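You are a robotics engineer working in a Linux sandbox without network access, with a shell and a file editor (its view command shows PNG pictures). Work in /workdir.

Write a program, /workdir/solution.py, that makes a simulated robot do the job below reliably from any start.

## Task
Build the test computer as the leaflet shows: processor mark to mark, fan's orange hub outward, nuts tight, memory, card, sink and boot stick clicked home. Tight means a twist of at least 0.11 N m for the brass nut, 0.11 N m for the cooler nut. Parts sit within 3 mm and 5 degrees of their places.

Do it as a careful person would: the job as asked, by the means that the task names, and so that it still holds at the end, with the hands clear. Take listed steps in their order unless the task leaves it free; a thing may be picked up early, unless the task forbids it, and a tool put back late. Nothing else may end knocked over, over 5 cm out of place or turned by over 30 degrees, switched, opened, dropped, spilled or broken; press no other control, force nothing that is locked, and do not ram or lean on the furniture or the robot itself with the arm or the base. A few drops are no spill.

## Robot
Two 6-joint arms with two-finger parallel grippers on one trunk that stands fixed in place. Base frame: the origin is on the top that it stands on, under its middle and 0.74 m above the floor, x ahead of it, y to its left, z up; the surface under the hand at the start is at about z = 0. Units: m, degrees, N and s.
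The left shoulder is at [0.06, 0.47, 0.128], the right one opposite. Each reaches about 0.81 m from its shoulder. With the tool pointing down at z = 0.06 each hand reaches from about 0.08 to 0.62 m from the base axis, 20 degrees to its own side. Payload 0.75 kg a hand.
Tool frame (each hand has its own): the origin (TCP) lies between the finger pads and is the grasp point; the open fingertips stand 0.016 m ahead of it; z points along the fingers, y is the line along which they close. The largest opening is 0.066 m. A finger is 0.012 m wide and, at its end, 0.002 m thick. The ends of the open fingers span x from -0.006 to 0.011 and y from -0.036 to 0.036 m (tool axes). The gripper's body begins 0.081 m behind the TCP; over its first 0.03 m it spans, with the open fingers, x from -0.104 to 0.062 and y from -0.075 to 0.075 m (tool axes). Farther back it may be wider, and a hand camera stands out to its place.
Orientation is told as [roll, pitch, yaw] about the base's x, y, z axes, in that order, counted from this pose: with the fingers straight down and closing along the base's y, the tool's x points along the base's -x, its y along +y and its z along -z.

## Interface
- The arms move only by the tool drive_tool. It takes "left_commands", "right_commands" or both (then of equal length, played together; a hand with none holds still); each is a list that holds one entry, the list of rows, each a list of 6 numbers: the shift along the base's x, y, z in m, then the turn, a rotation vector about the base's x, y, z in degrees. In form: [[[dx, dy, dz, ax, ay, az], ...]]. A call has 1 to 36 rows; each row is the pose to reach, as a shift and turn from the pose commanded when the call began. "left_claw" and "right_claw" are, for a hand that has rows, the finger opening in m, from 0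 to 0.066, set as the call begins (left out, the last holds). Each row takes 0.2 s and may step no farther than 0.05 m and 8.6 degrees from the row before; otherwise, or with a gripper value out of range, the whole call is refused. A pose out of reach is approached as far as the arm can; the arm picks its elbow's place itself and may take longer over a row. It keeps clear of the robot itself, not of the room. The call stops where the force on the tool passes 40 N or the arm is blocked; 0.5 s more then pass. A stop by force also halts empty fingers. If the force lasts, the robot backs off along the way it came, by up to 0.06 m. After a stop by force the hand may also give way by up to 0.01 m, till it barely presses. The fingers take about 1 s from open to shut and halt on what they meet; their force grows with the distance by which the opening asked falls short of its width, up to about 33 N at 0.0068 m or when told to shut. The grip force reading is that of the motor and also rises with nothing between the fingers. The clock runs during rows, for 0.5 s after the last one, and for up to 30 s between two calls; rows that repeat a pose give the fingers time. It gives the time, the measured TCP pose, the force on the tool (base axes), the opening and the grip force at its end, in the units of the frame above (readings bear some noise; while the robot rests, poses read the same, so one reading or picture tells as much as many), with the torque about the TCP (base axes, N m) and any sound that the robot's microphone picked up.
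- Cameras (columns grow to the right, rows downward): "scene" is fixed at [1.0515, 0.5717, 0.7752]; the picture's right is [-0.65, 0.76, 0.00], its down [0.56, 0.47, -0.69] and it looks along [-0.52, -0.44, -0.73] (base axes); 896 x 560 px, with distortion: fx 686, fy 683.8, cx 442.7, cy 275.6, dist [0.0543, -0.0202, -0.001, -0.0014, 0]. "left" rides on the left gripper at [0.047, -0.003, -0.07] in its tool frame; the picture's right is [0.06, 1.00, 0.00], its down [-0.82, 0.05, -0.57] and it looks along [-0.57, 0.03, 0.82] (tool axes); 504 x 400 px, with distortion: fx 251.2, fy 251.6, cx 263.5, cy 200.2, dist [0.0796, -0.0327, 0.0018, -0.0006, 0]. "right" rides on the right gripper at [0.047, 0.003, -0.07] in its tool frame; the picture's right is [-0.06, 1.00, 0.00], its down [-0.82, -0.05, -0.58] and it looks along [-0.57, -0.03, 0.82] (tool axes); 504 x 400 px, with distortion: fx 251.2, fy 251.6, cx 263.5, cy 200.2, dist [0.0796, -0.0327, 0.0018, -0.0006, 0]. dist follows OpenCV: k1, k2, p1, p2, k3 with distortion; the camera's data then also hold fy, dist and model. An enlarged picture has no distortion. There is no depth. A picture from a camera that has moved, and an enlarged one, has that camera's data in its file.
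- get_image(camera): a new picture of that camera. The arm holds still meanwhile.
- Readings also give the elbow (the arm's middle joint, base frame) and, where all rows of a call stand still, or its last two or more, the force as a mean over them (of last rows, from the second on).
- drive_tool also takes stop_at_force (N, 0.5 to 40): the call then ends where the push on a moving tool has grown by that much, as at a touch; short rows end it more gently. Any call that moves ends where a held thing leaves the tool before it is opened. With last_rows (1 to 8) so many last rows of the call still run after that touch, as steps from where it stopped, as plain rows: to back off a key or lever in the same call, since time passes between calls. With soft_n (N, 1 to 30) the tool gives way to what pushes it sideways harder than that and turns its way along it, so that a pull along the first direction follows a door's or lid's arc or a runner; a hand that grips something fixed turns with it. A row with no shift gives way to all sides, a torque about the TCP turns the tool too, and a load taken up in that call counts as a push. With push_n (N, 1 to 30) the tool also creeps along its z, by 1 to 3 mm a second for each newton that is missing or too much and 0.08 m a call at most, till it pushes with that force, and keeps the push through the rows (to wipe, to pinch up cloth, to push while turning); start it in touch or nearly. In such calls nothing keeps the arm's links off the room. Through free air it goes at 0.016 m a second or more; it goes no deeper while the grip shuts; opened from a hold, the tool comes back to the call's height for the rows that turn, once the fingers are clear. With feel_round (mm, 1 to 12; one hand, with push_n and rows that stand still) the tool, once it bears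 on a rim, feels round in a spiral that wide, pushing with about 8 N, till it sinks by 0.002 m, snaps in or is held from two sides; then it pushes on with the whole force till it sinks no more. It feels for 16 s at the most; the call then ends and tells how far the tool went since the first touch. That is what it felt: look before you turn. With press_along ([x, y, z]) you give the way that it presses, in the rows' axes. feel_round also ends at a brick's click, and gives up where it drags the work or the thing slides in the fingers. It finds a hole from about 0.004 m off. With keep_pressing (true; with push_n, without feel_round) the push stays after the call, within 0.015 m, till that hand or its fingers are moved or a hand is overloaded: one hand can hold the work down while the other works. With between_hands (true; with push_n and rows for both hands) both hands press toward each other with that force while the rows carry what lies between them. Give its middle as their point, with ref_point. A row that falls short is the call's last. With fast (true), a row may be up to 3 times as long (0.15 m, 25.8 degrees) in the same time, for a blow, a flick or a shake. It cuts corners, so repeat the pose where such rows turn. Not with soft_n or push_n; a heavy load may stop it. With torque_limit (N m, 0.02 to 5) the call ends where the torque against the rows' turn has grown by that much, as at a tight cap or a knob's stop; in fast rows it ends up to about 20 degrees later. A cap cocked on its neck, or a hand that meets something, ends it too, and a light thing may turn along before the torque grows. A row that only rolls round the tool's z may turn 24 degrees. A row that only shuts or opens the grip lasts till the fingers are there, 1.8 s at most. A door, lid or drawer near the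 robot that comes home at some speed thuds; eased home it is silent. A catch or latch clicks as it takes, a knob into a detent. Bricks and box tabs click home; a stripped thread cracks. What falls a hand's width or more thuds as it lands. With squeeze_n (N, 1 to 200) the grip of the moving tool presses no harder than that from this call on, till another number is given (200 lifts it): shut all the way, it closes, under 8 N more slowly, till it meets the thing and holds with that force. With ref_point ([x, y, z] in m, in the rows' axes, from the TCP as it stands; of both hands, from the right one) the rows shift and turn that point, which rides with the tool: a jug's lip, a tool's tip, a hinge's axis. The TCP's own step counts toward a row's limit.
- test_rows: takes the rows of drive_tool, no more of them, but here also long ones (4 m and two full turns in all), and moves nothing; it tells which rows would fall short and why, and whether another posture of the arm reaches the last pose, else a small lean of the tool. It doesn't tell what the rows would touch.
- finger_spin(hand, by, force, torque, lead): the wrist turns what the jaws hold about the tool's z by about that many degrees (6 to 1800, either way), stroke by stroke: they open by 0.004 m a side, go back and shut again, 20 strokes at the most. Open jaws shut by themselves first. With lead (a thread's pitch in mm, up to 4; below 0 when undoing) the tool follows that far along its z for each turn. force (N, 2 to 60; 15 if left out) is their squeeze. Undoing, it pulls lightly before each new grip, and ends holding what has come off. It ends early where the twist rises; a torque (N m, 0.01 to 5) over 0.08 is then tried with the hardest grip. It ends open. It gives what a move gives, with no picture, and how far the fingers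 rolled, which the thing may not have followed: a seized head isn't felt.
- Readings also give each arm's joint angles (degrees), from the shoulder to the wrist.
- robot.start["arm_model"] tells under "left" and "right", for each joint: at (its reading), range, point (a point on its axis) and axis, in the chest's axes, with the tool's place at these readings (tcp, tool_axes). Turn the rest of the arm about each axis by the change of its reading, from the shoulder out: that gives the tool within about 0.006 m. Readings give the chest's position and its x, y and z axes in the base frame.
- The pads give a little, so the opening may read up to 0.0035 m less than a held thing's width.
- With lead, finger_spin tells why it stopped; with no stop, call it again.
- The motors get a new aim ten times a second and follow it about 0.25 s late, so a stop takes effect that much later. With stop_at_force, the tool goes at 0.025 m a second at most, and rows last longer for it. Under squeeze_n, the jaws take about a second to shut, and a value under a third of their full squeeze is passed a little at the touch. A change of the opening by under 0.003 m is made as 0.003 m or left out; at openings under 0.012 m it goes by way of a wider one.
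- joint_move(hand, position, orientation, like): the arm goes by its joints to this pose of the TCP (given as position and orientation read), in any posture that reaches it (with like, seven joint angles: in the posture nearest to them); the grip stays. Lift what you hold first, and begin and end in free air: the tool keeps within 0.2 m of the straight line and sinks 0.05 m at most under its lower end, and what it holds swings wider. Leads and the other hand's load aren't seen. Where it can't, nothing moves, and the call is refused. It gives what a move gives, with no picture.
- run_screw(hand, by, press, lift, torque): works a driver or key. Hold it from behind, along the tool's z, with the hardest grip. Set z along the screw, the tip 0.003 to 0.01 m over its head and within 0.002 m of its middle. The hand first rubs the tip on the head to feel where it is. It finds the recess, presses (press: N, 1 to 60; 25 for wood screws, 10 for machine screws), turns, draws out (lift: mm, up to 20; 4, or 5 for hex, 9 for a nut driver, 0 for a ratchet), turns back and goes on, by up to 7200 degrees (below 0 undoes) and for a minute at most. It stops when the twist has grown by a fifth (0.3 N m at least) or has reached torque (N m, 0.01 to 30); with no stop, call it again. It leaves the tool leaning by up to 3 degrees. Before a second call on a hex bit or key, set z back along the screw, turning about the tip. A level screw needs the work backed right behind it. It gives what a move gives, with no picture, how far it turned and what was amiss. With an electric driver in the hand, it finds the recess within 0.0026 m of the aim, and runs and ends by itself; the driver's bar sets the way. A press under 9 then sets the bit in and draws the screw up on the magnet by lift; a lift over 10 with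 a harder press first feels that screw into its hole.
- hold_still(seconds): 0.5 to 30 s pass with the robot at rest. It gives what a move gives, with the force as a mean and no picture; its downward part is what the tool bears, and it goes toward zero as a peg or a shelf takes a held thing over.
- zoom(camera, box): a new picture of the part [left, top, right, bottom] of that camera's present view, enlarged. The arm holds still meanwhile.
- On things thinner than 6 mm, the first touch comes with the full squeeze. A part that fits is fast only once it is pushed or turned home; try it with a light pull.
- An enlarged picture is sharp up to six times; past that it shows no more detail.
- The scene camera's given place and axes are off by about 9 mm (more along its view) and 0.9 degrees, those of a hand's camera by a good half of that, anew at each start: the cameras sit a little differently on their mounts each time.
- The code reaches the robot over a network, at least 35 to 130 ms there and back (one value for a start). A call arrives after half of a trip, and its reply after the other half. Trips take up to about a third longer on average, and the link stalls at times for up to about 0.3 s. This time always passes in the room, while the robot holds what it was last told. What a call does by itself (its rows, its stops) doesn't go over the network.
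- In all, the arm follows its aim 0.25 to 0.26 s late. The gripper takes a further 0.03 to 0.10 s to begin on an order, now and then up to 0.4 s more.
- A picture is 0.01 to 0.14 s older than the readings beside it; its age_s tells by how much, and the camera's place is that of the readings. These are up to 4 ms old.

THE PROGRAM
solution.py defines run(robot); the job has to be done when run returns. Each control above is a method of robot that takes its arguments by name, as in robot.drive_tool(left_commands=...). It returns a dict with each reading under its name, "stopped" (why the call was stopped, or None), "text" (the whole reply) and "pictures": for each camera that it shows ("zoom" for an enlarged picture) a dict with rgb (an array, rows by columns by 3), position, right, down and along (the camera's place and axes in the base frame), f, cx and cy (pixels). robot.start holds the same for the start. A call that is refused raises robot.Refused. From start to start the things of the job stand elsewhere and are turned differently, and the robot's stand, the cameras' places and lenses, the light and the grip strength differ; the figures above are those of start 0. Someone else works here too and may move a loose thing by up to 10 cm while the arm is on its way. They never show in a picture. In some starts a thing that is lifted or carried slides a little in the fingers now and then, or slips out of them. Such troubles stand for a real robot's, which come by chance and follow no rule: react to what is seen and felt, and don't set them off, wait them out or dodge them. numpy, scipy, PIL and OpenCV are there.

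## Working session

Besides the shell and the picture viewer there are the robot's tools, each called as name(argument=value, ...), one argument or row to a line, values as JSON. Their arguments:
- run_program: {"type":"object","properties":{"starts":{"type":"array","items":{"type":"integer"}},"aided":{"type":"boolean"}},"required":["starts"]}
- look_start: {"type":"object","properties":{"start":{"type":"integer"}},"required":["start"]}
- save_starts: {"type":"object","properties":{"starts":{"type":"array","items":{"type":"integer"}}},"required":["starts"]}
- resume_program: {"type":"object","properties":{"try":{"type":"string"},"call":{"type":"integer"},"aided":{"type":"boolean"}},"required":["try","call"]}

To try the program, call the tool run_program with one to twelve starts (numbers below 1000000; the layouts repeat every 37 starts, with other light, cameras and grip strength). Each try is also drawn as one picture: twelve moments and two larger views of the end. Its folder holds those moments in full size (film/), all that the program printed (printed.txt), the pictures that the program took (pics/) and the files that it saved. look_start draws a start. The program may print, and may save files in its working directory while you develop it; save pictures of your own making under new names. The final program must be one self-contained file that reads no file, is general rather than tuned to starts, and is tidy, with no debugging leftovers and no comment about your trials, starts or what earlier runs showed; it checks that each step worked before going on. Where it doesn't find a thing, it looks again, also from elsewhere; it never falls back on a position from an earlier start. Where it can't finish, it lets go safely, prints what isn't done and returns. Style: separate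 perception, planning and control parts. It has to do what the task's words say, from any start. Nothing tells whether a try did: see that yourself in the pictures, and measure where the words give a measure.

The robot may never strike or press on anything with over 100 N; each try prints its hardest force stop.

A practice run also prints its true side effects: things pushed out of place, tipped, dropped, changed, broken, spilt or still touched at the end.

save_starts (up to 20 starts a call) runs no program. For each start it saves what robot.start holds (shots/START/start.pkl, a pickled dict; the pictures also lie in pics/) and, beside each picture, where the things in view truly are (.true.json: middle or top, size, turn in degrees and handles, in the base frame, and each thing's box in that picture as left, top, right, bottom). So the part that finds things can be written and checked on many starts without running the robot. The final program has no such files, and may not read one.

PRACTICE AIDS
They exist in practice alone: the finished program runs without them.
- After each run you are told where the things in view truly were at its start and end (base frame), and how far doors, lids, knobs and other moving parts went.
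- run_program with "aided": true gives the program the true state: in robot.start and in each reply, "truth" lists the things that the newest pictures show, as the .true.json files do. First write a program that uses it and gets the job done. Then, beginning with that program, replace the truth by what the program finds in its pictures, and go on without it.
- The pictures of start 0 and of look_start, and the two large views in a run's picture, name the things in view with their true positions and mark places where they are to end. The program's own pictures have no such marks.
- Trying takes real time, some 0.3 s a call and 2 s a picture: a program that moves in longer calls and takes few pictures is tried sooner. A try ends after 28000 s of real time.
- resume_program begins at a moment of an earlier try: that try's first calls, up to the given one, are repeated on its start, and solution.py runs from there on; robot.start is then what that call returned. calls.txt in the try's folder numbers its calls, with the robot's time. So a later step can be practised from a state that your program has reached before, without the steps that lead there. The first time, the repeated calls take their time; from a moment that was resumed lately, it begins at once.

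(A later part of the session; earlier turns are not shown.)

```bash
cd /workdir; sed -n 400,770p src/g_planning.py
```

```text
    places = [seat.pose @ at(yaw=-step * index) for index in range(count)]
    runs = (np.arange(count)[:, None] + np.arange(25)) % count

    def best_run(costs, jumps):
        worst = np.maximum.accumulate(np.maximum(costs[runs[:, 1:]], costs[:, None]) + jumps[runs[:, :-1]], axis=1)
        scores = worst + 330 / (step * np.arange(1, 25))
        first, length = np.unravel_index(scores.argmin(), scores.shape)
        return scores.min(), first, step * (length + 1) * DEG

    options = []
    for arm in world.arms.values():
        access = Access(arm, nut.kind, grasps, places, [raised(0)], obstacles, LEAVING)
        joints = arm.joints_for(access.tools[:, 0])[0]
        jumps = np.where(np.abs(np.roll(joints, -1, axis=0) - joints).max(axis=2) > 25 * DEG, np.inf, 0)
        options += [(best_run(access.rough[:, index], jumps[:, index])[0], access, index, jumps[:, index])
                    for index in range(len(grasps.tools))]
    best, angle = Stance(None, None, 0, None, np.inf), 0
    for bound, access, index, jumps in sorted(options, key=lambda option: option[0]):
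        if bound >= best.cost:
            break
        costs = [cost + access.crowding(place, index) if cost < best.cost else np.inf
                 for place, cost in enumerate(access.rough[:, index])]
        score, first, length = best_run(np.array(costs), jumps)
        if score < best.cost:
            best, angle = Stance(access.arm, grasps.tools[index], grasps.widths[index], places[first], score), length
    if best.arm is None:
        raise Trouble(f"no room to turn the {nut.name}")
    return best, angle


def best_stance(accesses):
    best = Stance(None, None, 0, None, np.inf)
    for access in accesses:
        bounds = access.least
        for index in np.argsort(bounds):
            if bounds[index] >= best.cost:
                break
            best = min(best, access.stance(index), key=lambda stance: stance.cost)
    if best.arm is None:
        raise Trouble("no room for the hand")
    return best


def stance_at(world, tools, width, place, moves, obstacles, margin):
    """The best of some tool poses, given relative to a place, for either arm."""
    grasps = Grasps(np.array(tools), np.full(len(tools), width), np.zeros(len(tools)), dict.fromkeys(range(len(tools)), True))
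    weightless = replace(COIN, weight=0)
    return best_stance(Access(arm, weightless, grasps, [place], moves, obstacles, margin) for arm in world.arms.values())


def hand_axes(leans):
    """Orientations of a hand that closes along a level line."""
    return [rot(Z * yaw * DEG) @ rot(Y * lean * DEG) @ DOWN for yaw, lean in product(range(0, 360, 15), leans)]


def plan_press(world, part):
    """The stance in which the tips of the shut fingers touch the top of a seated part."""
    crown = np.r_[np.array(part.kind.crown) * MM, 0]
    crown[2] = part.shape.top_near(crown[:2])
    tools = [pose(axes, crown - (TIP @ axes.T)[(TIP @ axes[2]).argmin()]) for axes in hand_axes(np.arange(-45, 46, 10))]
    return stance_at(world, tools, 0, part.pose, [raised(-2 * MM), raised(0.02)], world.obstacles([part]), 0)


def plan_drag(world):
    """How to pull the frame a little nearer to the arms by a standoff: a stance and the move, or None."""
    x, y = carry(inverse(world.stand.pose), world.frame.pose[:3, 3])[:2]
    if x < 0.43:
        return None
    obstacles = world.obstacles([world.frame]) + [(Shape(world.frame.shape.solids[1:3]), world.frame.pose)]
    for index in (0, 1) if y > 0.015 else (1, 0):
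        standoff, move = np.array(STANDOFFS[index]) * MM, PULLS[index] * min((x - 0.41) / 0.033, 1)
        tools = [pose(axes, np.r_[standoff, 0.0205] - axes @ PAD) for axes in hand_axes(np.arange(-40, 41, 10))]
        with suppress(Trouble):
            return stance_at(world, tools, 8.5 * MM, world.frame.pose, [raised(0), partial(np.dot, shift(move))],
                             obstacles, 2 * TAKING), move
    return None


@dataclass
class Swing:
    """A way to raise a part that lies flat about one of its edges: the tool's poses, the width that it grips,
    and the part's poses before and after."""
    arm: Arm
    tools: np.ndarray
    width: float
    before: np.ndarray
    after: np.ndarray
    cost: float


def lies_flat(part):
    """Whether a part that is too broad for the fingers lies on its broad side."""
    return part.kind in (FAN, CARD, DRIVE) and abs(part.pose[2, (part.shape.high - part.shape.low).argmin()]) > 0.8


def stood_off(tool, distance):
    """A scooping tool's pose on its way in: short of the slab's edge, and drawn back along its fingers."""
    return shift(-STAND_OFF * unit(tool[:3, 2] * [1, 1, 0])) @ backed(tool, distance)


def best_swing(world, part, swings, opening, approach=()):
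    """Of some swings, the one that is easiest for its arm and leaves the hand the most room, also on its way in."""
    obstacles, best = world.obstacles([part]), None
    for swing in swings:
        smooth = np.abs(np.diff(swing.arm.joints_for(swing.tools)[0], axis=0)).max() < 30 * DEG
        swing.cost += posture_cost(swing.arm, swing.tools).max() + repeat_cost(swing.arm, swing.tools[0]) if smooth else np.inf
    for swing in sorted(swings, key=lambda swing: swing.cost):
        bound = best.cost if best else 60
        if swing.cost >= bound:
            break
        base = swing.cost
        for tool in list(swing.tools[::3]) + [stood_off(swing.tools[0], distance) for distance in approach]:
            if swing.cost < bound:
                swing.cost = max(swing.cost, base + hand_cost(tool, opening, obstacles) + link_cost(swing.arm, tool, obstacles))
        best = swing if swing.cost < bound else best
    if best is None:
        raise Trouble(f"no room to raise the {part.name}")
    return best


def plan_rearing(world, card):
    """Lift the card by the tab of its bracket until it stands on its far end. At first the pads slip round on the tab."""
    place, swings = card.pose, []
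    spin, angles = unit(np.cross(place[:3, 1], Z)), np.linspace(0, np.arccos(place[2, 1]), 13)
    hinge = min(carry(place, np.array([[0, -80, 58], [30, -80, 58]]) * MM), key=lambda corner: corner[2])
    places = [turn_about(spin * angle, hinge) @ place for angle in angles]
    for arm, (grasp, _), slip in product(world.arms.values(), CARD_TAB.tools(-X * np.sign(place[2, 0])), (35, 50, 65)):
        tools = np.array([turn_about(-spin * min(angle, slip * DEG), carry(each @ grasp, PAD)) @ each @ grasp
                          for angle, each in zip(angles, places)])
        cost = slip / 20 + max(lean_cost(tools)) / 2 + hand_cost(tools[0], NARROWEST, [card.body])
        swings.append(Swing(arm, tools, CARD_TAB.width * MM, place, places[-1], cost))
    return best_swing(world, card, swings, NARROWEST)


def plan_scoop(world, part, move=np.zeros(3)):
    """Slip one open finger under an edge of a slab that stands out over its support, and lift that edge so far
    that the slab comes to lie along the fingers as they shut. The slab may be thought of as moved."""
    place, half, below, swings = shift(move) @ part.pose, (part.shape.high - part.shape.low) / 2, world.bodies([part]), []
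    thin = half.argmin()
    up = place[:3, thin] * np.sign(place[2, thin])
    for axis, sign, slope in product({0, 1, 2} - {thin}, (1, -1), np.radians([28, 33, 39, 46])):
        ahead, length = sign * place[:3, axis], 2 * half[axis]
        spin, angle = np.cross(up, ahead), slope + np.arcsin(ahead[2])
        hinge = part.middle + move + ahead * half[axis] - up * half[thin]
        along, across = rot(spin * angle) @ ahead, rot(spin * angle) @ up
        rise = np.arcsin(max(np.sin(angle) - (WIDEST / 2 - half[thin]) * np.cos(angle) / length, 0))
        lift = (ahead - rot(spin * rise) @ ahead) * length + 2 * MM * ahead
        for aside, side in product((0, -0.4, 0.4, -0.75, 0.75), (1, -1)):
            edge = hinge - ahead * length + aside * half[3 - axis - thin] * spin
            axes = np.c_[np.cross(side * across, along), side * across, along]
            front = pose(axes, edge + across * WIDEST / 2 - axes @ TIP.mean(axis=0))
            blade = skin([hand_bodies(shift(-back * ahead) @ front, WIDEST)[side > 0] for back in (0, STAND_OFF)], 3)
            depths = list(takewhile(lambda depth: gap(blade + along * depth, below, MM) > 0.4 * MM, np.arange(6, 15, 2) * MM))
            if not depths:
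                continue
            tools = np.array([shift(along * depths[-1] + share * lift) @ front for share in np.linspace(0, 1, 4)])
            after = shift(lift + across * (WIDEST / 2 - half[thin])) @ turn_about(spin * angle, edge) @ place
            after = max((after @ turn for turn in part.kind.same), key=lambda each: (inverse(each) @ tools[-1])[2, 3])
            cost = (slope / (14 * DEG) - 1.8) ** 2 * 3 + (4 - depths[-1] / (3.5 * MM)) ** 2 + 4 * aside ** 2
            cost += (part.shape.high[2] - (inverse(after) @ tools[-1])[2, 3]) / (40 * MM)
            swings += [Swing(arm, tools, 2 * half[thin], place, after, cost) for arm in world.arms.values()]
    return best_swing(world, part, swings, WIDEST, (0, 0.015, 0.03))


def plan_shove(world, part):
    """How to slide a slab with the shut fingertips to where a finger gets under it more easily: a stance and the move, or None."""
    def scoop_cost(move):
        with suppress(Trouble):
            return plan_scoop(world, part, move).cost
        return np.inf

    half, obstacles, best = (part.shape.high - part.shape.low) / 2, world.obstacles([part]), None
    points, bound = carry(part.pose, part.shape.skin[::3]) + MM * Z, min(scoop_cost(np.zeros(3)) - 9, 40)
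    for axis, sign in product({0, 1, 2} - {half.argmin()}, (1, -1)):
        ahead = sign * part.pose[:3, axis]
        touch = part.middle - ahead * (half[axis] + 2 * STAND_OFF) - Z * (half.min() - 3 * MM)
        tools = [pose(axes, touch - axes @ TIP.mean(axis=0)) for axes in hand_axes(np.arange(-45, 46, 15))]
        tools = [tool for tool in tools if gap(skin(hand_bodies(tool, 0), 3), [part.body], 3 * MM) > 2 * MM]
        for distance in takewhile(lambda far: bound > 5 and gap(points + far * ahead, obstacles, MM) > 0, np.arange(12, 61, 12) * MM):
            cost, move = scoop_cost(distance * ahead) + distance / (20 * MM), (distance + STAND_OFF) * ahead
            with suppress(Trouble):
                stance = cost < bound and stance_at(world, tools, 0, at(), [raised(0), partial(np.dot, shift(move))], obstacles, 0)
                if stance and cost + stance.cost / 3 < bound:
                    best, bound = (stance, move), cost + stance.cost / 3
    return best


def plan_pick(world, part, ignored=None):
    """A stance for taking a part up at all."""
    obstacles = world.obstacles([part, ignored])
    return best_stance(take for grasps in (part.kind.grasps, part.kind.lying_grasps(part.pose)) if grasps
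                       for take in takings(world, part, grasps, obstacles))


def blocker_of(world, part):
    """A loose part that has to be moved before the fingers can get at another one, or None."""
    loose = [each for each in world.parts if each.known and each.parent is world.table and each.kind.stands and each is not part]
    for other in [None] + sorted(loose, key=lambda each: np.linalg.norm(each.middle - part.middle))[:5]:
        with suppress(Trouble):
            plan_pick(world, part, other)
            return other
    return None


def plan_aside(world, part, shunned=None):
    """A stance for leaving a held part in its holder, or else on a free spot of the table, as upright as may be
    and away from a part that is shunned."""
    arm, obstacles = world.holder(part), world.obstacles(world.family(part))
    choices = [[part.holder]] if part.holder is not None else []
    for _, attitudes in groupby(part.kind.attitudes, lambda axes: round(axes[2, 2])):
        places = [at(x, y * arm.side, yaw=yaw) @ pose(axes, -Z * (part.shape.corners @ axes[2]).min())
                  for axes in attitudes for x, y, yaw in product(ASIDE_XS, ASIDE_YS, (0, 120, 240))
                  if x > -200 or y < 350]
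        choices.append([place for place in places
                        if gap(carry(place, part.shape.skin[::4]) + 9 * MM * Z, obstacles, 8 * MM) >= 8 * MM])
    if shunned:
        choices = [[place for place in places if np.linalg.norm(place[:3, 3] - shunned.middle) > 0.17] for places in choices]
    for places in filter(None, choices):
        stance = Access(arm, part.kind, held_grasp(world, part), places, [raised(0), raised(0.03)], obstacles, LEAVING).stance(0)
        if stance.cost < 30:
            return stance
    raise Trouble(f"no place to put the {part.name} down")


def raised(height):
    return lambda place: shift(Z * height) @ place


def line(arm, start, end, step=15 * MM):
    """Joint angles along a straight line of the tool, without its start."""
    move, turn = difference(start, end)
    count = int(max(np.linalg.norm(move) / step, np.linalg.norm(turn) / (5 * DEG))) + 1
    tools = np.array([between(start, end, (index + 1) / count) for index in range(count)])
    return list(np.clip(arm.joints_for(tools)[0], JOINT_LOW - 4 * DEG, JOINT_HIGH + 4 * DEG))


def stride(start, end):
    """A length for the way between two sets of joint angles, in which turns of the tool count too."""
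    move, turn = difference(posture(start).tool, posture(end).tool)
    return max(np.linalg.norm(move), 0.32 * np.linalg.norm(turn), 0.2 * np.abs(end - start).max())


def paced(waypoints, longest, shortest):
    """Points along a path in joint space, closer together near its ends, with their distance from the nearer end."""
    fine = [waypoints[0]]
    for start, end in zip(waypoints, waypoints[1:]):
        count = int(np.abs(end - start).max() / (8 * DEG)) + 1
        fine += [start + (end - start) * (index + 1) / count for index in range(count)]
    marks = np.cumsum([0] + [stride(start, end) + 1e-9 for start, end in zip(fine, fine[1:])])
    spots = [0.0]
    while spots[-1] < marks[-1]:
        spots.append(spots[-1] + min(longest, shortest + 0.6 * spots[-1], shortest + 0.4 * (marks[-1] - spots[-1])))
    spots = np.array(spots[1:]) * marks[-1] / spots[-1]
    return np.array([np.interp(spots, marks, column) for column in np.transpose(fine)]).T, np.minimum(spots, marks[-1] - spots)


class Router:
    """Finds a way for one arm and its load past the things and the other arm."""
    MARGIN = 14 * MM

    def __init__(self, world, arm, opening):
        load = world.family(arm.tool)
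        self.arm = arm
        self.obstacles = world.obstacles(load) + world.other(arm).bodies()
        carried = [(thing.shape, inverse(arm.tool.pose) @ thing.pose) for thing in load]
        self.points = np.concatenate([skin(hand_bodies(at(), opening), 3)] + [
            carry(place, shape.skin[::len(shape.skin) // 700 + 1]) for shape, place in carried])

    def room(self, joints):
        *links, tool = self.arm.links_at(joints)
        return min(gap(carry(tool, self.points), self.obstacles, self.MARGIN),
                   gap(skin(zip(LINKS, links), 4), self.obstacles[1:], self.MARGIN))

    def shortfall(self, waypoints, least, enough):
        """By how much a path is more cramped than it should be, which near its ends is as much as they are.
        Infinite if it touches something, or falls short by more than enough."""
        worst = 0.0
        for joints, distance in zip(*paced(waypoints, 22 * MM, 8 * MM)):
            wanted = min(self.MARGIN - MM, least - 1.5 * MM + 0.08 * distance)
            short = wanted - self.room(joints)
            if short > min(enough, 2 * MM + 0.6 * max(wanted, 0)):
                return np.inf
            worst = max(worst, short)
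        return worst

    def arch(self, start, end, height, outward=False):
        """Straight up to a height, over to the other end, perhaps with the hand held out in between, and straight down."""
        arm = self.arm
        first, last = arm.links_at(start)[2], arm.links_at(end)[2]
        up, over = (shift(Z * max(height - tool[2, 3], 0)) @ tool for tool in (first, last))
        middle = [np.r_[(start[0] + end[0]) / 2, arm.joints_for(rest_pose(arm, 0.45, height))[0][1:]]] if outward else []
        return [start] + line(arm, first, up, 0.03) + middle + line(arm, over, over) + line(arm, over, last, 0.03)[:-1] + [end]

    def ways(self, start, end, lowest):
        if not lowest:
            yield [start, end]
        for height, outward in product((0.09, 0.14, 0.19, 0.25, 0.32, 0.39), (False, True)):
            if height >= max(lowest, 0.2 * outward):
                yield self.arch(start, end, height, outward)

    def detours(self, start, end):
        """Ways that leave one end, or both, at a slant."""
        random = np.random.default_rng(0)

        def slant(joints):
            tool, way = self.arm.links_at(joints)[2], unit(random.normal(size=3) + 0.7 * Z)
            return [joints] + line(self.arm, tool, shift(way * random.uniform(0.03, 0.13)) @ tool, 0.03)

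        for count in range(120):
            out, back = slant(start) if count % 3 != 1 else [start], slant(end) if count % 3 else [end]
            yield out[:-1] + self.arch(out[-1], back[-1], random.uniform(0.2, 0.42), random.random() < 0.5) + back[-2::-1]

    def way(self, start, end, lowest=0.0):
        """The first of some ever higher ways that is free, or else the least cramped, without its start."""
        least = min(self.room(start), self.room(end))
        best, worst = None, self.MARGIN
        for ways, ample in ((self.ways(start, end, lowest), 0), (self.detours(start, end), 4 * MM)):
            for waypoints in ways:
                shortfall = self.shortfall(waypoints, least, worst)
                if shortfall < worst:
                    best, worst = waypoints, shortfall
                if worst <= ample:
                    break
            if worst <= 6 * MM:
                break
        if best is None:
            raise Trouble(f"no free way for the {self.arm.name} arm")
        note("travel", self.arm.name, len(best), worst / MM) if worst > 0 else None
        return best[1:]


def way_out(world, arm, opening, room):
    """A short straight move to where the hand has some room at an opening. Empty if none is needed, or none is found."""
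    now, then = Router(world, arm, arm.opening), Router(world, arm, opening)
    tool, least = arm.tool.pose, min(now.room(arm.joints) - 1.5 * MM, room)
    if then.room(arm.joints) >= room:
        return []
    ways = (Z, unit(Z - tool[:3, 2]), unit(Z + 0.8 * unit(arm.shoulder.pose[:3, 3] - tool[:3, 3])))
    for distance, way in product((0.02, 0.04, 0.07, 0.11, 0.16), ways):
        waypoints = line(arm, tool, shift(way * distance) @ tool)
        if then.room(waypoints[-1]) >= room and min(map(now.room, waypoints)) >= least:
            return waypoints
    return []


def rest_pose(arm, reach=0.22, height=0.27):
    """The hand in front of its shoulder, out of the other's way and out of the scene camera's sight lines."""
    return arm.shoulder.pose @ pose(rot(Y * -12 * DEG) @ DOWN, [reach, 0.03 * arm.side, height - SHOULDER[2]])


def lookout(world, arm, point, distance, bearing=None):
    """A tool pose from which the arm's camera sees a point past the fingers, if need be from a given side; or None."""
    sight = unit(arm.camera.local[:3, :3] @ [0, -0.33, 1])
    tools, costs = [], []
    for heading, slant, roll in product(np.arange(-180, 180, 30), (0, 20, 40), np.arange(-180, 180, 30)):
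        along = rot(Z * heading * DEG) @ rot(Y * -slant * DEG) @ -Z
        turn = np.cross(sight, along)
        axes = rot(along * roll * DEG) @ rot(unit(turn) * np.arccos(sight @ along))
        tools.append(pose(axes, point - distance * along - axes @ arm.camera.local[:3, 3]))
        costs.append((slant / 40) ** 2 if bearing is None else 12 * np.sum((along - bearing) ** 2))
    tools = np.array(tools)
    costs = np.array(costs) + posture_cost(arm, tools) + 0.3 * lean_cost(tools)
    costs += np.abs(arm.joints_for(tools)[0] - arm.joints).max(axis=1) / (120 * DEG)
    router = Router(world, arm, WIDEST)
    for index in np.argsort(costs)[:40]:
        if costs[index] < np.inf and router.room(arm.joints_for(tools[index])[0]) >= router.MARGIN:
            return tools[index]
    return None
```

```bash
cd /workdir; cat dev/src.py; cat solution.py; cat lg; ls dev | tr '\n' ' '
```

```text
import glob,os,sys,time,pickle,json
for f in sorted(glob.glob('/workdir/src/*.py')): exec(compile(open(f).read(),f,'exec'))
from lib import load_pic, save
np.set_printoptions(precision=2,suppress=True,linewidth=190)
def start(n): return pickle.load(open(f'/workdir/shots/{n}/start.pkl','rb'))
def tile(ims,cols):
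    h=max(i.shape[0] for i in ims); w=max(i.shape[1] for i in ims); rows=-(-len(ims)//cols)
    out=np.zeros((h*rows,w*cols,3),np.uint8)
    for k,i in enumerate(ims): out[k//cols*h:k//cols*h+i.shape[0],k%cols*w:k%cols*w+i.shape[1]]=i
    return out
def draw(v,bodies,others=[],col=(255,0,255),im=None,spacing=5):
    im=v.rgb.copy() if im is None else im
    o=outline(v,bodies,others,spacing,limit=20000)
    for p in v.project(o.points)[0]: cv2.circle(im,(int(round(p[0]*16)),int(round(p[1]*16))),8,col,-1,cv2.LINE_AA,4)
    return im
def wire(v,bodies,col=(0,255,0),im=None):
    im=v.rgb.copy() if im is None else im
    for sh,T in bodies:
        for s in sh.solids:
            p,d=v.project(carry(T,s.corners*MM))
            if d.min()>.01: cv2.polylines(im,[cv2.convexHull((p*16).astype(np.int32))],True,col,1,cv2.LINE_AA,4)
    return im
DEBUG=False; NOTED=[]; EYES=[None]; OUT=[sys.stdout]; REC=[None]
def log(*a): print(*([f'[{REC[0].n} {REC[0].t:.0f}]'] if REC[0] else []),*[np.round(x,2) if isinstance(x,(float,np.floating)) else x for x in a],file=OUT[0],flush=True)
def note(kind,*a):
    """dev log: writes a line and, for fits, keeps an overlay"""
    if kind in('measure','fingers'):
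        v,root,things,F,seen=a; cam=getattr(v.camera,'label','?'); k=len(NOTED); NOTED.append(1)
        log(f'   #{k} {cam} {getattr(root,"name","fingers")}: {"ok" if seen else "NO"} s={F.support:.2f} n={F.count} z={F.surprise:.1f}',np.round(F.step[:3]/MM,1),np.round(F.step[3:]/DEG,1))
        if things and REC[0]:
            keep=v.pose; v.pose=inverse(F.change)@keep
            im=draw(v,[t.body for t in things],[(s,inverse(F.change)@T) for s,T in EYES[0].occluders(v,things)],spacing=6); v.pose=keep
            cv2.imwrite(f'ov/{k:03d}.jpg',im[...,::-1],[1,85])
    else: log(kind,*a)
class TimeUp(BaseException): pass
class Rec:
    cap=1e9
    def __init__(s,robot):
        s.r=robot; s.start=robot.start; s.Refused=robot.Refused; s.n=0; s.t=robot.start['t']; REC[0]=s; OUT[0]=open('log.txt','w'); os.makedirs('ov',exist_ok=True)
        s.f=open('log.pkl','wb'); pickle.dump(('start',{},robot.start),s.f); s.snap=None
    def __getattr__(s,n):
        def f(**k):
            if s.t>s.cap: raise TimeUp()
            S=s.snap() if s.snap and n=='zoom' else None
            r=getattr(s.r,n)(**k); s.n+=1; s.t=r.get('t',s.t); rr=dict(r); rr['pictures']={c:{**p,'rgb':cv2.imencode('.jpg',p['rgb'],[1,95])[1]} for c,p in (r.get('pictures') or {}).items()}; rr['snap']=S
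            pickle.dump((n,k,rr),s.f); s.f.flush()
            if r.get('stopped'): log('   STOPPED',r['stopped'])
            extra=[l for l in r['text'].split('\n') if not l.startswith(('t:','left_','right_','chest','left joints','right joints'))]
            if extra and n not in('zoom','get_image'): log('   TEXT',' | '.join(extra)[:300])
            return r
        return f
def loadlog(run,decode=True):
    L=[]
    with open(f'/workdir/runs/{run}/log.pkl','rb') as f:
        try:
            while 1: L.append(pickle.load(f))
        except EOFError: pass
    if len(L)==1: L=L[0]
    for n,k,r in L[1:]:
        for p in r['pictures'].values():
            if decode: p['rgb']=cv2.imdecode(p['rgb'],1)
    return L
def ovs(run,ks,cols=3,name='ov'):
    ims=[cv2.imread(f'/workdir/runs/{run}/ov/{k:03d}.jpg')[...,::-1] for k in ks]
    ims=[np.ascontiguousarray(i[:,130:-130] if i.shape[1]>600 else cv2.resize(i,(636,500),interpolation=cv2.INTER_CUBIC)) for i in ims]
    for i,k in zip(ims,ks): cv2.putText(i,str(k),(5,20),0,.7,(255,255,0),2)
    save(tile(ims,cols),name)
def label(w,eyes):
    w.scene.label='scene'; EYES[0]=eyes
    for h,a in w.arms.items(): a.camera.label=h
def dump(w,hands,name='state.pkl'):
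    """picklable snapshot of the estimate"""
    idx={id(n):i for i,n in enumerate(w.estimate.nodes)}
    S=dict(cov=w.estimate.covariance.copy(),nodes=[{k:(idx.get(id(v)) if k=='parent' else v) for k,v in vars(n).items() if k in('parent','local','joints','offsets','known','moved','haunts')} for n in w.estimate.nodes],
           hands={x.name:{k:v for k,v in vars(x).items() if k in('learnt','unsure','load','held_width','command','exact')} for x in hands.values()},open={h:a.opening for h,a in w.arms.items()},mount={h:a.mount for h,a in w.arms.items()})
    if name: pickle.dump(S,open(name,'wb'))
    return pickle.loads(pickle.dumps(S))
def restore(w,hands,S):
    w.estimate.covariance=S['cov'].copy()
    for n,d in zip(w.estimate.nodes,S['nodes']):
        for k,v in d.items(): setattr(n,k,(None if v is None else w.estimate.nodes[v]) if k=='parent' else v)
        if 'joints' in d: n.place(n.joints)
    for x in hands.values(): vars(x).update(S['hands'][x.name])
    for h,a in w.arms.items(): a.opening=S['open'][h]; a.mount=S.get('mount',{}).get(h,a.mount)

def from_truth(w,n):
    """dev only: put scattered parts where the saved truth has them"""
    T=json.load(open(f'/workdir/shots/{n%37}/pics/000_scene.true.json'))['things']; F=next(t for t in T if t['name']=='test frame')
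    lay=inverse(at(F['centre'][0]*1e3,F['centre'][1]*1e3,0,F['yaw']-90))
    for nm,parts in(('cooler fan',[w.fan]),('tower cooler',[w.cooler]),('chipset sink',[w.sink]),('brass nut',w.brass_nuts),('cooler nut',w.cooler_nuts)):
        for t,p in zip([t for t in T if t['name']==nm],parts):
            P=lay@at(t['centre'][0]*1e3,t['centre'][1]*1e3,t['foot_top_z'][0]*1e3,0 if 'nut' in nm else t['yaw']-90)
            if np.linalg.norm(P[:2,3]-p.local[:2,3])>.008 and nm!='tower cooler' or np.linalg.norm(P[:2,3]-p.local[:2,3])>.02: p.local=P; p.moved=True; w.estimate.loosen(p,spread((1.5,1.5,.3),(.3,.3,1)))
def begin(robot):
    """dev: wrap the robot"""
    robot=Rec(robot); n=int(os.getcwd().split('start')[-1])
    J=Job(robot,first_look(robot)); label(J.world,J.eyes); robot.snap=lambda:dump(J.world,J.skills.hands,None)
    return robot,n,J
def dd(a,b): return np.round(np.r_[difference(a,b)]/np.repeat([MM,DEG],3),1)

def sabotage(J,part,height,side=(0,0),tilt=(0,0)):
    """dev: let a part fall once, shortly after it is taken, to exercise the recovery"""
    S=J.skills; real=S.take; done=[]
    def take(p,stance):
        real(p,stance)
        if (p is part or p.name==part) and not done:
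            done.append(1); hand=S.hands[stance.arm]
            T=shift(np.r_[side,height-30]*MM)@turn_about(np.r_[tilt,0]*DEG,p.middle)@hand.tool
            if height>30: hand.slide(raised((height-30)*MM)(hand.tool))
            hand.slide(T); log('DROP',p.name,dd(at(),p.pose))
            hand.play([hand.command],hand.held_width+(0.012 if any(tilt) else 0.005)); hand.play([hand.command],0)
    S.take=take
def drive_steps(robot,n,J,steps,go_on=True):
    import traceback,resource
    try:
        try: J.survey()
        except Exception as e: log('FAILED survey',traceback.format_exc()[-900:]); print('survey',repr(e)); return
        for i in steps:
            log('=====',i,J.steps[i].title)
            try: J.carry_out(J.steps[i])
            except Exception as e:
                log('FAILED',traceback.format_exc()[-900:]); print(i,repr(e))
                try: J.finish()
                except Exception: log('FAILED finish',traceback.format_exc()[-700:]); return
                if i==0: return
        log('===== end'); J.finish()
    except TimeUp: log('TIME UP'); print('time up')
    finally: log('RSS',resource.getrusage(0).ru_maxrss//1024,'cpu',time.process_time())

def offline(run,i=None,decode=False):
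    """dev: a Job in the state of a logged zoom call"""
    L=loadlog(run,decode) if isinstance(run,str) else run
    class R: start=L[0][2]
    J=Job(R,R.start); label(J.world,J.eyes)
    if i is not None:
        while L[i][2].get('snap') is None: i+=1
        restore(J.world,J.skills.hands,L[i][2]['snap'])
    return L,J,J.world
def logged_view(L,w,i):
    n,k,r=L[i]; p=dict(r['pictures']['zoom'])
    if p['rgb'].ndim<3: p['rgb']=cv2.imdecode(p['rgb'],1)
    return View(p,w.scene if k['camera']=='scene' else w.arms[k['camera']].camera)
def raws(run,idx,cols=3,name='t',size=(504,396)):
    L=loadlog(run,False) if isinstance(run,str) else run; ims=[]
    for i in idx:
        p=L[i][2]['pictures'].get('zoom')
        if p is None: continue
        im=cv2.imdecode(p['rgb'],1)
        if im.shape[1]>600: im=im[:,90:-90]
        im=cv2.resize(im,size); cv2.putText(im,str(i),(5,20),0,.7,(255,255,0),2); ims.append(im)
    save(tile(ims,cols),name)

def drop_flat(J,part,xy,rng):
    """dev: lay a slab down nearly flat near a spot and let it go"""
    w,S=J.world,J.skills
    if not w.holder(part): S.take(part,plan_pick(w,part))
    arm=w.holder(part); hand=S.hands[arm]; ob=w.obstacles([part]); relief=Relief(w.bodies([part]),BENCH_LOW,BENCH_HIGH); places=[]
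    for yaw,tip in product(np.arange(0,360,20)+rng.uniform(0,20),(55,-55)):
        R=rot(Z*yaw*DEG)@rot(X*tip*DEG); P=pose(R,np.r_[np.array(xy)*MM,0]-R@part.kind.middle); pts=carry(P,part.shape.skin)
        places.append(shift(Z*((relief.under(pts)-pts[:,2]).max()+6*MM))@P)
    st=Access(arm,part.kind,held_grasp(w,part),places,[raised(0)],ob,.02).stance(0)
    hand.travel(st.tool); log('DROP',part.name,round(st.cost),dd(at(),part.pose))
    hand.held_width=None; hand.load=0; hand.play([hand.command],0.05); hand.slide(backed(hand.tool,.05)); hand.slide(raised(.05)(hand.tool))
    J.lose(part)
def scoop_test(J,part,xy,rng,step=None):
    import traceback
    try:
        log('===== scoop',part.name); drop_flat(J,part,xy,rng)
        if step is not None: return J.carry_out(J.steps[step])
        for k in range(3):
            try:
                J.skills.search(part,[NEARBY,ANYWHERE])
                if lies_flat(part): J.orient(part); J.skills.raise_flat(part)
                else: J.skills.take(part,plan_pick(J.world,part))
                J.skills.put_aside(part); return
            except Trouble as e:
                log('TROUBLE',repr(e)); J.skills.withdraw()
                if J.skills.holds(part) or 'no room' in str(e): return
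                J.lose(part)
    except Exception: log('FAILED',traceback.format_exc()[-700:])
import sys; sys.path.insert(0,'/workdir/dev')
from src import *
def run(robot):
    robot,n,J=begin(robot); robot.cap=2400
    say=sys.stdout; sys.stdout=OUT[0]
    steps=range(18)
    try: drive_steps(robot,n,J,steps)
    finally: sys.stdout=say
    print('not done',[i for i in steps if J.steps[i] not in J.done])
#!/bin/bash
# lg RUN [pattern-from] [n]: filtered log
grep -v -E '#|crept|guess|haul|stroke |travel|stops so far|^.[0-9]+ [0-9]+. (lower|push|at grasp|sight) ' runs/$1/log.txt | sed -e 's/np.True_/T/g; s/np.False_/F/g; s/  */ /g' | cut -c1-170
__pycache__ ba.py driver_019.py driver_021.py driver_022.py driver_full.py dry.py e30.py e31.py e32.py e33.py e34.py e35.py ed.py feas.py fing.py he.py kin.py lib.py loc31.py mfit.py model0.py model1.py model2.py mosaic.py rec.py sc1.py sc2.py sc3.py sc4.py sc5.py sc6.py sc7.py servo.py servo2.py spill.py src.py steps.py times.py v1.py 
```

```bash
cd /workdir; cat src/e_estimate.py | sed -n 95,270p; cat src/d_kinematics.py
```

```text
    def doubt(self, node, reference, centre):
        """The covariance of one node's pose as seen from another."""
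        rows = self.rows(node, reference, centre)
        return rows @ self.covariance @ rows.T + spread(0.02, 0.01)

    def update(self, node, reference, found):
        """Take in a fit of node that was made, under the present doubt, in pictures from reference.
        A wide turn is more than the linear filter can carry, so the node is then put where it was seen."""
        rows, seen = self.rows(node, reference, found.centre), inverse(reference.pose) @ found.change @ node.pose
        cross = self.covariance @ rows.T
        prior = rows @ cross + spread(0.02, 0.01)
        information = np.linalg.solve(np.eye(6) + found.information @ spread(0.1, 0.06), found.information)
        errors = cross @ np.linalg.solve(prior, found.step)
        self.covariance -= cross @ np.linalg.solve(np.eye(6) + information @ prior, information) @ cross.T
        self.covariance = (self.covariance + self.covariance.T) / 2
        for each in self.nodes:
            each.correct(errors[each.errors])
        if node.parent and np.linalg.norm(found.step[3:]) > 3 * DEG:
            node.local = inverse(node.parent.pose) @ reference.pose @ seen


def restated(doubt, axes, centre=np.zeros(3)):
    """A covariance about centre and along axes, both given in a node's frame, as one of the node's errors."""
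    change = np.block([[axes, np.cross(axes.T, -centre).T], [np.zeros((3, 3)), axes]])
    return change @ doubt @ change.T


class Arm:
    """What is believed about one arm, its hand and its camera."""
    WOBBLE, CREEP = spread(0.7, 0.15), spread(0.35, 0.06)

    def __init__(self, name, estimate, stand, start):
        self.name, self.estimate, self.side = name, estimate, SIDES[name]
        self.nominal = shift(SHOULDER * [1, self.side, 1])
        self.shoulder = estimate.add(Node(stand, self.nominal), spread((3, 3, 1.5), (0.2, 0.2, 0.1)))
        self.linkage = estimate.add(Linkage(self.shoulder), np.diag(np.radians([1.2, 0.5, 0.6, 3, 1.3, 2.7]) ** 2))
        self.tool = estimate.add(Node(self.linkage, at()), self.WOBBLE)
        self.mount = inverse(read_tool(start, name)) @ camera_pose(start["pictures"][name])
        self.camera = estimate.add(Node(self.tool, self.mount), spread((4, 4, 6.5), 0.4))
        self.opening, self.tried = WIDEST, []
        self.first_reading, self.skew, self.skew_doubt = read_tool(start, name), np.zeros(6), spread(0.6, 0.1)
        self.read(start)

    @property
    def joints(self):
        return self.linkage.joints

    def read(self, reply):
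        self.reading, self.fresh = read_tool(reply, self.name), True
        self._move(read_joints(reply, self.name), self.reading)
        self.opening = reply[self.name + "_opening"]

    def read_camera(self, picture):
        """The arm may creep on after a call, which the place of its camera shows. Tells by how much it has.
        That place is told with a steady skew in the base's axes, which is learnt from the first picture after each reading."""
        before, tool = self.tool.pose[:3, 3], camera_pose(picture) @ inverse(self.mount)
        rows = np.eye(6) - np.kron(np.eye(2), tool[:3, :3] @ self.first_reading[:3, :3].T)
        if self.fresh:
            miss, cross = np.r_[difference(self.reading, tool)] - rows @ self.skew, self.skew_doubt @ rows.T
            outlying = max(miss @ np.linalg.solve(rows @ cross + self.CREEP, miss) / 4, 1)
            gain = cross @ np.linalg.inv(rows @ cross + outlying * self.CREEP)
            self.skew, self.skew_doubt, self.fresh = self.skew + gain @ miss, self.skew_doubt - gain @ cross.T, False
        self._move(self.joints, motion(-rows @ self.skew, tool[:3, 3]) @ tool)
        return np.linalg.norm(self.tool.pose[:3, 3] - before)

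    def _move(self, joints, tool):
        """Take in new readings. What the joint offsets don't explain changes as the arm moves."""
        joints = refined(joints, inverse(self.nominal) @ tool)
        travel = np.linalg.norm(joints - self.joints)
        if travel > 0.1 * DEG:
            share = np.exp(-travel / (40 * DEG))
            self.estimate.fade(self.tool, share)
            self.estimate.loosen(self.tool, (1 - share ** 2) * self.WOBBLE + spread(0.1, 0.03))
            self.tool.local = between(at(), self.tool.local, share)
        self.linkage.place(joints)

    def joints_for(self, tools):
        """The joint readings at which the tool truly has these poses, and the arm's stretch there."""
        joints, stretch = solve(inverse(self.shoulder.pose) @ tools @ inverse(self.tool.local))
        return joints - self.linkage.offsets, stretch

    def links_at(self, joints):
        base = self.shoulder.pose
        upper, fore, tool = posture(joints + self.linkage.offsets).links
        return base @ upper, base @ fore, base @ tool @ self.tool.local

    def bodies(self, joints=None):
        *links, tool = self.links_at(self.joints if joints is None else joints)
        return hand_bodies(tool, self.opening) + list(zip(LINKS, links))


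class World:
    """The arms, the scene camera and the kit. The trays' place on the table is the frame of reference."""
    RESTING = spread((0.5, 0.5, 0.15), (0.4, 0.4, 0.7))

    def __init__(self, start):
        self.estimate = estimate = Estimate()
        self.table = estimate.add(Thing("trays", trays(), None, at()), spread(0, 0))
        self.stand = estimate.add(Node(self.table, at(-470)), spread((70, 70, 3), (0.2, 0.2, 2)))
        self.scene = estimate.add(Node(self.stand, camera_pose(start["pictures"]["scene"])), spread(9, 0.7))
        self.arms = {name: Arm(name, estimate, self.stand, start) for name in SIDES}
        self.things = [self.table]
        self.leaflet = self._add("leaflet", leaflet(), at())
        self.frame = self._add("frame", frame(), at(), doubt=spread((1, 1, 0.1), (0.05, 0.05, 0.4)))
        self.board = self._part("main board", BOARD, at(67, -320, 19.6))
        self.brass_nuts = [self._part("brass nut", BRASS_NUT) for _ in range(3)]
        self.cooler_nuts = [self._part("cooler nut", COOLER_NUT) for _ in range(2)]
        self.coin = self._part("coin cell", COIN, at(147, 412, 4))
        self.sink = self._part("chipset sink", SINK)
        self.processor = self._part("processor", PROCESSOR, at(83, 235, 12))
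        self.contact_frame = self._part("contact frame", CONTACT_FRAME, at(7, 240, 12))
        self.cooler = self._part("tower cooler", COOLER, at(-90, 375, 4))
        self.fan = self._part("fan", FAN, at(-90, 235, 4))
        self.memory = [self._part("memory stick", MEMORY, at(45, y, 4) @ pose(rot(X * -1.85 * DEG))) for y in (380, 418)]
        self.card = self._part("video card", CARD, at(-113, -340, 4))
        self.boot_stick = self._part("boot stick", BOOT_STICK, at(90, 348, 4))
        self.drives = [self._part("slim drive", DRIVE, at(10, y, 4)) for y in (300, 340)]

    def _add(self, name, shape, place, kind=None, doubt=RESTING):
        self.things.append(self.estimate.add(Thing(name, shape, self.table, place, kind), doubt))
        return self.things[-1]

    def _part(self, name, kind, holder=None):
        """A part that is first looked for in its holder on a tray, if it has one."""
        part = self._add(name, kind.shape, at(60, 320) if holder is None else holder, kind)
        if holder is not None:
            part.holder, part.haunts = holder, [holder]
        part.known = holder is not None
        return part

    @property
    def parts(self):
        return [thing for thing in self.things if thing.kind]

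    @property
    def unknown(self):
        return sorted((part for part in self.parts if not part.known), key=lambda part: -part.kind.size)

    def other(self, arm):
        return next(each for each in self.arms.values() if each is not arm)

    def holder(self, part):
        return next((arm for arm in self.arms.values() if part.parent is arm.tool), None)

    def family(self, root):
        """A node's things: itself and all that rides on it."""
        return [thing for thing in self.things if thing.known and root in thing.lineage()]

    def bodies(self, without=()):
        return [thing.body for thing in self.things if thing.known and thing not in without]

    def obstacles(self, without=()):
        """What the arms keep clear of, the table first."""
        return self.bodies(without) + [(BEHIND_LEAFLET, self.leaflet.pose)]


@dataclass(eq=False)
class Seat:
    """Where a part is to end, relative to the thing that takes it. The heel is the point of its foot that goes in first."""
    base: Thing
    local: np.ndarray
    heel: np.ndarray = field(default_factory=lambda: np.zeros(3))

    @property
    def pose(self):
        return self.base.pose @ self.local

    @property
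    def heelward(self):
        return unit(self.pose[:3, :3] @ self.heel)

    def slanted(self, angle, ahead=0.0):
        """The seat for a part whose heel lies somewhat ahead of its place while its other end is still raised."""
        back = unit(self.heel)
        return replace(self, local=self.local @ shift(-back * ahead) @ turn_about(np.cross(Z, back) * angle, self.heel))
# ======================================================================================
# The arms: waist, shoulder, elbow, forearm roll, wrist pitch and wrist roll, seen from the shoulder
# ======================================================================================

SIDES = {"left": 1, "right": -1}
SHOULDER = np.array([0.06, 0.47, 0.128])
UPPER_ARM, FOREARM, WRIST = np.array([0.05955, 0, 0.3]), 0.3, 0.1997
FULL_STRETCH = 0.601
JOINT_LOW, JOINT_HIGH = np.radians([[-170, -98, 10, -170, 14, -170], [170, 66, 170, 170, 122, 170]])
LINK_WEIGHTS = 9.81 * np.array([0.8, 0.79, 0.32, 0.41, 0.7])


@dataclass
class Posture:
    """The joints' axes and a point on each, and the poses of upper arm, forearm and tool."""
    axes: np.ndarray
    points: np.ndarray
    links: tuple

    @property
    def tool(self):
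        return self.links[-1]

    def jacobian(self, centre):
        return np.c_[np.cross(self.axes, centre - self.points), self.axes].T

    def gravity(self):
        """The torque of the links' weight about each joint."""
        elbow, wrist, along = self.points[2], self.points[3], self.axes[5]
        centres = np.array([0.7 * elbow, 0.65 * elbow + 0.35 * wrist, 0.16 * elbow + 0.84 * wrist,
                            wrist + 0.047 * along, wrist + 0.11 * along])
        levers = np.cross(centres[None] - self.points[:, None], -Z)
        return (np.einsum("ijk,ik->ij", levers, self.axes) * LINK_WEIGHTS * np.triu(np.ones((6, 5)), -1)).sum(axis=1)


def posture(joints):
    upper = rot(Z * joints[0]) @ rot(Y * joints[1])
    fore = upper @ rot(Y * joints[2])
    rolled = fore @ rot(Z * joints[3])
    hand = rolled @ rot(Y * joints[4]) @ rot(Z * joints[5])
    elbow = upper @ UPPER_ARM
    wrist = elbow + FOREARM * fore[:, 2]
    return Posture(np.array([Z, upper[:, 1], upper[:, 1], fore[:, 2], rolled[:, 1], hand[:, 2]]),
                   np.array([np.zeros(3), np.zeros(3), elbow, wrist, wrist, wrist]),
                   (pose(upper), pose(fore, elbow), pose(hand, wrist + WRIST * hand[:, 2])))


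def solve(tools):
    """Joint angles for one or many tool poses, as near as the arm gets, and the wrist's distance from the shoulder."""
    wrist = tools[..., :3, 3] - WRIST * tools[..., :3, 2]
    stretch = np.linalg.norm(wrist, axis=-1)
    upper, offset = np.linalg.norm(UPPER_ARM), np.arctan2(UPPER_ARM[0], UPPER_ARM[2])
    bend = np.arccos((np.clip(stretch, 0.05, FULL_STRETCH) ** 2 - upper ** 2 - FOREARM ** 2) / (2 * upper * FOREARM))
    waist = np.arctan2(wrist[..., 1], wrist[..., 0])
    lean = np.arccos(wrist[..., 2] / stretch) - np.arctan2(FOREARM * np.sin(bend), upper + FOREARM * np.cos(bend))
    fore = Rotation.from_euler("ZY", np.c_[waist.ravel(), (lean + bend).ravel()]).inv().as_matrix()
    hand = fore.reshape(waist.shape + (3, 3)) @ tools[..., :3, :3]
    return np.stack([waist, lean - offset, bend + offset, np.arctan2(hand[..., 1, 2], hand[..., 0, 2]),
                     np.arccos(np.clip(hand[..., 2, 2], -1, 1)),
                     np.arctan2(hand[..., 2, 1], -hand[..., 2, 0])], axis=-1), stretch


def read_tool(reply, name):
    """The tool's pose in the base frame as the robot reads it."""
    turn = Rotation.from_euler("xyz", reply[name + "_orientation"], degrees=True).as_matrix()
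    return pose(turn @ DOWN, reply[name + "_position"])


def read_joints(reply, name):
    side = SIDES[name]
    return np.radians(np.delete(reply[name + "_joint angles"], 2)) * [-side, 1, 1, -side, 1, -side]


def refined(joints, tool):
    """The joint angles that agree best with rough ones and with a reading of the tool's pose."""
    now = posture(joints)
    weights = np.r_[np.full(3, 0.07 * DEG / (0.04 * MM)), np.full(3, 2.0)]
    rows = np.r_[now.jacobian(now.tool[:3, 3]) * weights[:, None], np.eye(6)]
    return joints + np.linalg.lstsq(rows, np.r_[np.r_[difference(now.tool, tool)] * weights, np.zeros(6)], rcond=None)[0]
```

```bash
cd /workdir; ./lg 026_start999 | sed -n 1,30p | cut -c1-200; echo ------; ./lg 026_start1001 | awk '/===== 14/{f=1} f' | head -30; grep -n "body" runs/026_start1001/log.txt | head -3; grep -B6 -m1 "body" runs/026_start1001/log.txt | cut -c1-220
```

```text
[37 60] SURVEY [('brass nut', array([-57.9, 287.4, 4. , -0. , -0.1, 0.5])), ('brass nut', array([146.5, 257.5, 3.9, 0.1, 0.1, 0.6])), ('brass nut', array([146.5, 220.3, 3
[59 85] frame [-32.5 -16.6 0. -0. -0. 2.6]
[59 85] ===== 0 main board
[59 85] ROUTE main board [('r', 6, 30), ('r', 8, 30)] False
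[66 94] grip main board 44.2 44.5 32.6
[68 96] taken [ 0.69 -0.2 -8.2 ] 44.2 [-0.6 -0.1 -0.3 0.2 0.5 0.2]
[76 106] enter 0 0.61
[87 114] REVIEW main board [T, T] True 0.0 -0.36 [-0.5 -0.4 -0.8 0.1 -0.1 0.2]
[87 114] ===== 1 brass nut on the board
[95 159] grip brass nut 14.6 15.7 33.1
[97 160] taken [ 0.29 0.4 -4.7 ] 14.6 [-0.3 0. -0.1 0. -0.2 0.3]
brass nut on the board: no way to bring the brass nut to its place
[105 173] TROUBLE NoRoute('no way to bring the brass nut to its place') 
[115 186] locate brass nut 13 0.74 1.9 3 [-174.2 500. 16.4 -177.7 0.6 2.7]
[115 186] ROUTE brass nut [('l', 2, 2), ('l', 2, 89), ('r', 2, 89), ('r', 1, 0)] True
[123 208] grip brass nut 14.6 15.7 33.5
[125 210] taken [ 0.19 -0. -3.9 ] 14.6 [-0.5 -0.1 0.9 -0.2 0.3 -0.3]
[131 222] meet 0.88 35.3 [ 0.9 0.3 -1.7] [-4.1 6.1 0.1]
[132 222] REFUSED it found no way there; nothing moved
[134 224] meet 1.03 35.3 [ 1.3 0.4 -1.9] [-4.1 6.1 0.1]
[135 226] grip brass nut 14.6 15.7 33.0
[138 228] passed [-0.3 0. -0.1 -0.3 0.9 0.2]
[149 244] enter 0 0.93
[157 249] REVIEW brass nut [F, False] True 4.2 -0.4 [-0.9 1.7 -0.4 4.4 1.5 -1.9]
[157 249] STROKE right 180.0 0.1
[171 275] TWIST 0.0 0.12 23.7 [ 0. -0.01]
[173 275] REVIEW brass nut [T, T] True 0.0 -2.45 [ 0.4 0.5 -2.5 -0.1 0.2 -0.5]
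[181 295] grip brass nut 14.6 15.7 32.6
[183 296] taken [-0.61 -0.6 -4. ] 14.6 [-0.3 0. 1.2 -0. 1. 0.2]
brass nut on the board: no way to bring the brass nut to its place
------
[1126 2085] ===== 14 brass nut on the post
[1126 2085] ROUTE brass nut [('l', 2, 7), ('l', 1, 7)] False
[1136 2099] BLOCKED [-0.78 0.43 -2.89] [10.01 -2.32 -1.75]
[1142 2104] grip brass nut 18.3 15.7 33.1
[1144 2105] taken [ 0.84 0.4 -7.9 ] 18.9 [ 0.5 -1.3 -0.9 -1.3 0.4 -0.2]
[1145 2109] TEXT heard: thud
brass nut on the post: it slipped out of the left hand
[1145 2109] TROUBLE Dropped('it slipped out of the left hand') 
[1184 2189] locate brass nut 13 0.81 2.26 3 [ 20.5 124.1 50. -14.2 64.3 145.2]
[1184 2189] ROUTE brass nut [('l', 2, 26), ('l', 2, 23)] False
[1188 2212] BLOCKED [ -0.43 0.98 -14.35] [-5.39 4.9 18.87]
[1192 2215] BLOCKED [ -1.17 1.86 -13.26] [-2.8 3.5 19.09]
[1196 2218] BLOCKED [ -1.42 0.88 -14.07] [-3.09 4.6 18.78]
brass nut on the post: the fingers don't get round the brass nut
[1197 2219] TROUBLE Missing("the fingers don't get round the brass nut") 
[1207 2236] locate brass nut 13 0.8 2.32 3 [ 20. 124.4 48.3 -14.9 63.6 143.7]
[1207 2236] ROUTE brass nut [('l', 3, 26), ('l', 2, 23)] False
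[1213 2252] BLOCKED [ -1.93 1.64 -15.38] [-3.59 6.1 18.68]
[1217 2254] BLOCKED [ -0.14 1.08 -14.06] [-4.99 5.8 18.28]
[1221 2257] BLOCKED [ -0.61 0.39 -14.38] [-6.1 6.9 20.27]
brass nut on the post: the fingers don't get round the brass nut
[1222 2258] TROUBLE Missing("the fingers don't get round the brass nut") 
[1232 2279] locate brass nut 13 0.8 2.37 3 [ 20.2 124.3 48.7 -14.7 63.6 143.8]
[1232 2279] ROUTE brass nut [('l', 2, 12), ('l', 2, 37)] False
[1236 2302] BLOCKED [ -1.6 0.94 -15.17] [-3.2 3.9 19.48]
[1240 2305] BLOCKED [ -1.37 0.67 -14.68] [-3.71 4.1 22.08]
[1244 2308] BLOCKED [ -1.25 1.31 -14.6 ] [-4.61 4.2 21.28]
brass nut on the post: the fingers don't get round the brass nut
[1245 2309] TROUBLE Missing("the fingers don't get round the brass nut") 
[1255 2330] locate brass nut 13 0.81 2.37 3 [ 20.1 124.2 48.7 -6.5 69.2 156.6]
661:[664 1130]    TEXT left hand out of reach, approached as far as the arm can: row 26 (row 26: the arm would meet the robot's body; short by 0.011 m and 1.0 degrees)
662:[667 1144]    TEXT left hand out of reach, approached as far as the arm can: row 24 (row 24: the arm would meet the robot's body; short by 0.006 m and 0.0 degrees)
667:[672 1152]    TEXT left hand out of reach, approached as far as the arm can: row 1 (row 1: the arm would meet the robot's body; short by 0.013 m and 0.0 degrees)
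[656 1097] twins fan scene [-28.  28.] 28
[659 1107]    #280 left fan: ok s=0.80 n=257 z=1.1 [-0.9 -0.2 -0.3] [0.2 0.1 0.1]
[659 1107] twins fan left [0. 0.] 0
[661 1113]    #281 left fan: ok s=0.81 n=486 z=1.0 [-0.5  1.  -0. ] [-0.2  0.1 -0.1]
[661 1113] twins fan left [-137.41  137.41] 145
[661 1113] ROUTE fan [('l', 6, 45), ('l', 2, 48), ('r', 1, 48), ('r', 3, 30)] True
[664 1130]    TEXT left hand out of reach, approached as far as the arm can: row 26 (row 26: the arm would meet the robot's body; short by 0.011 m and 1.0 degrees)
```

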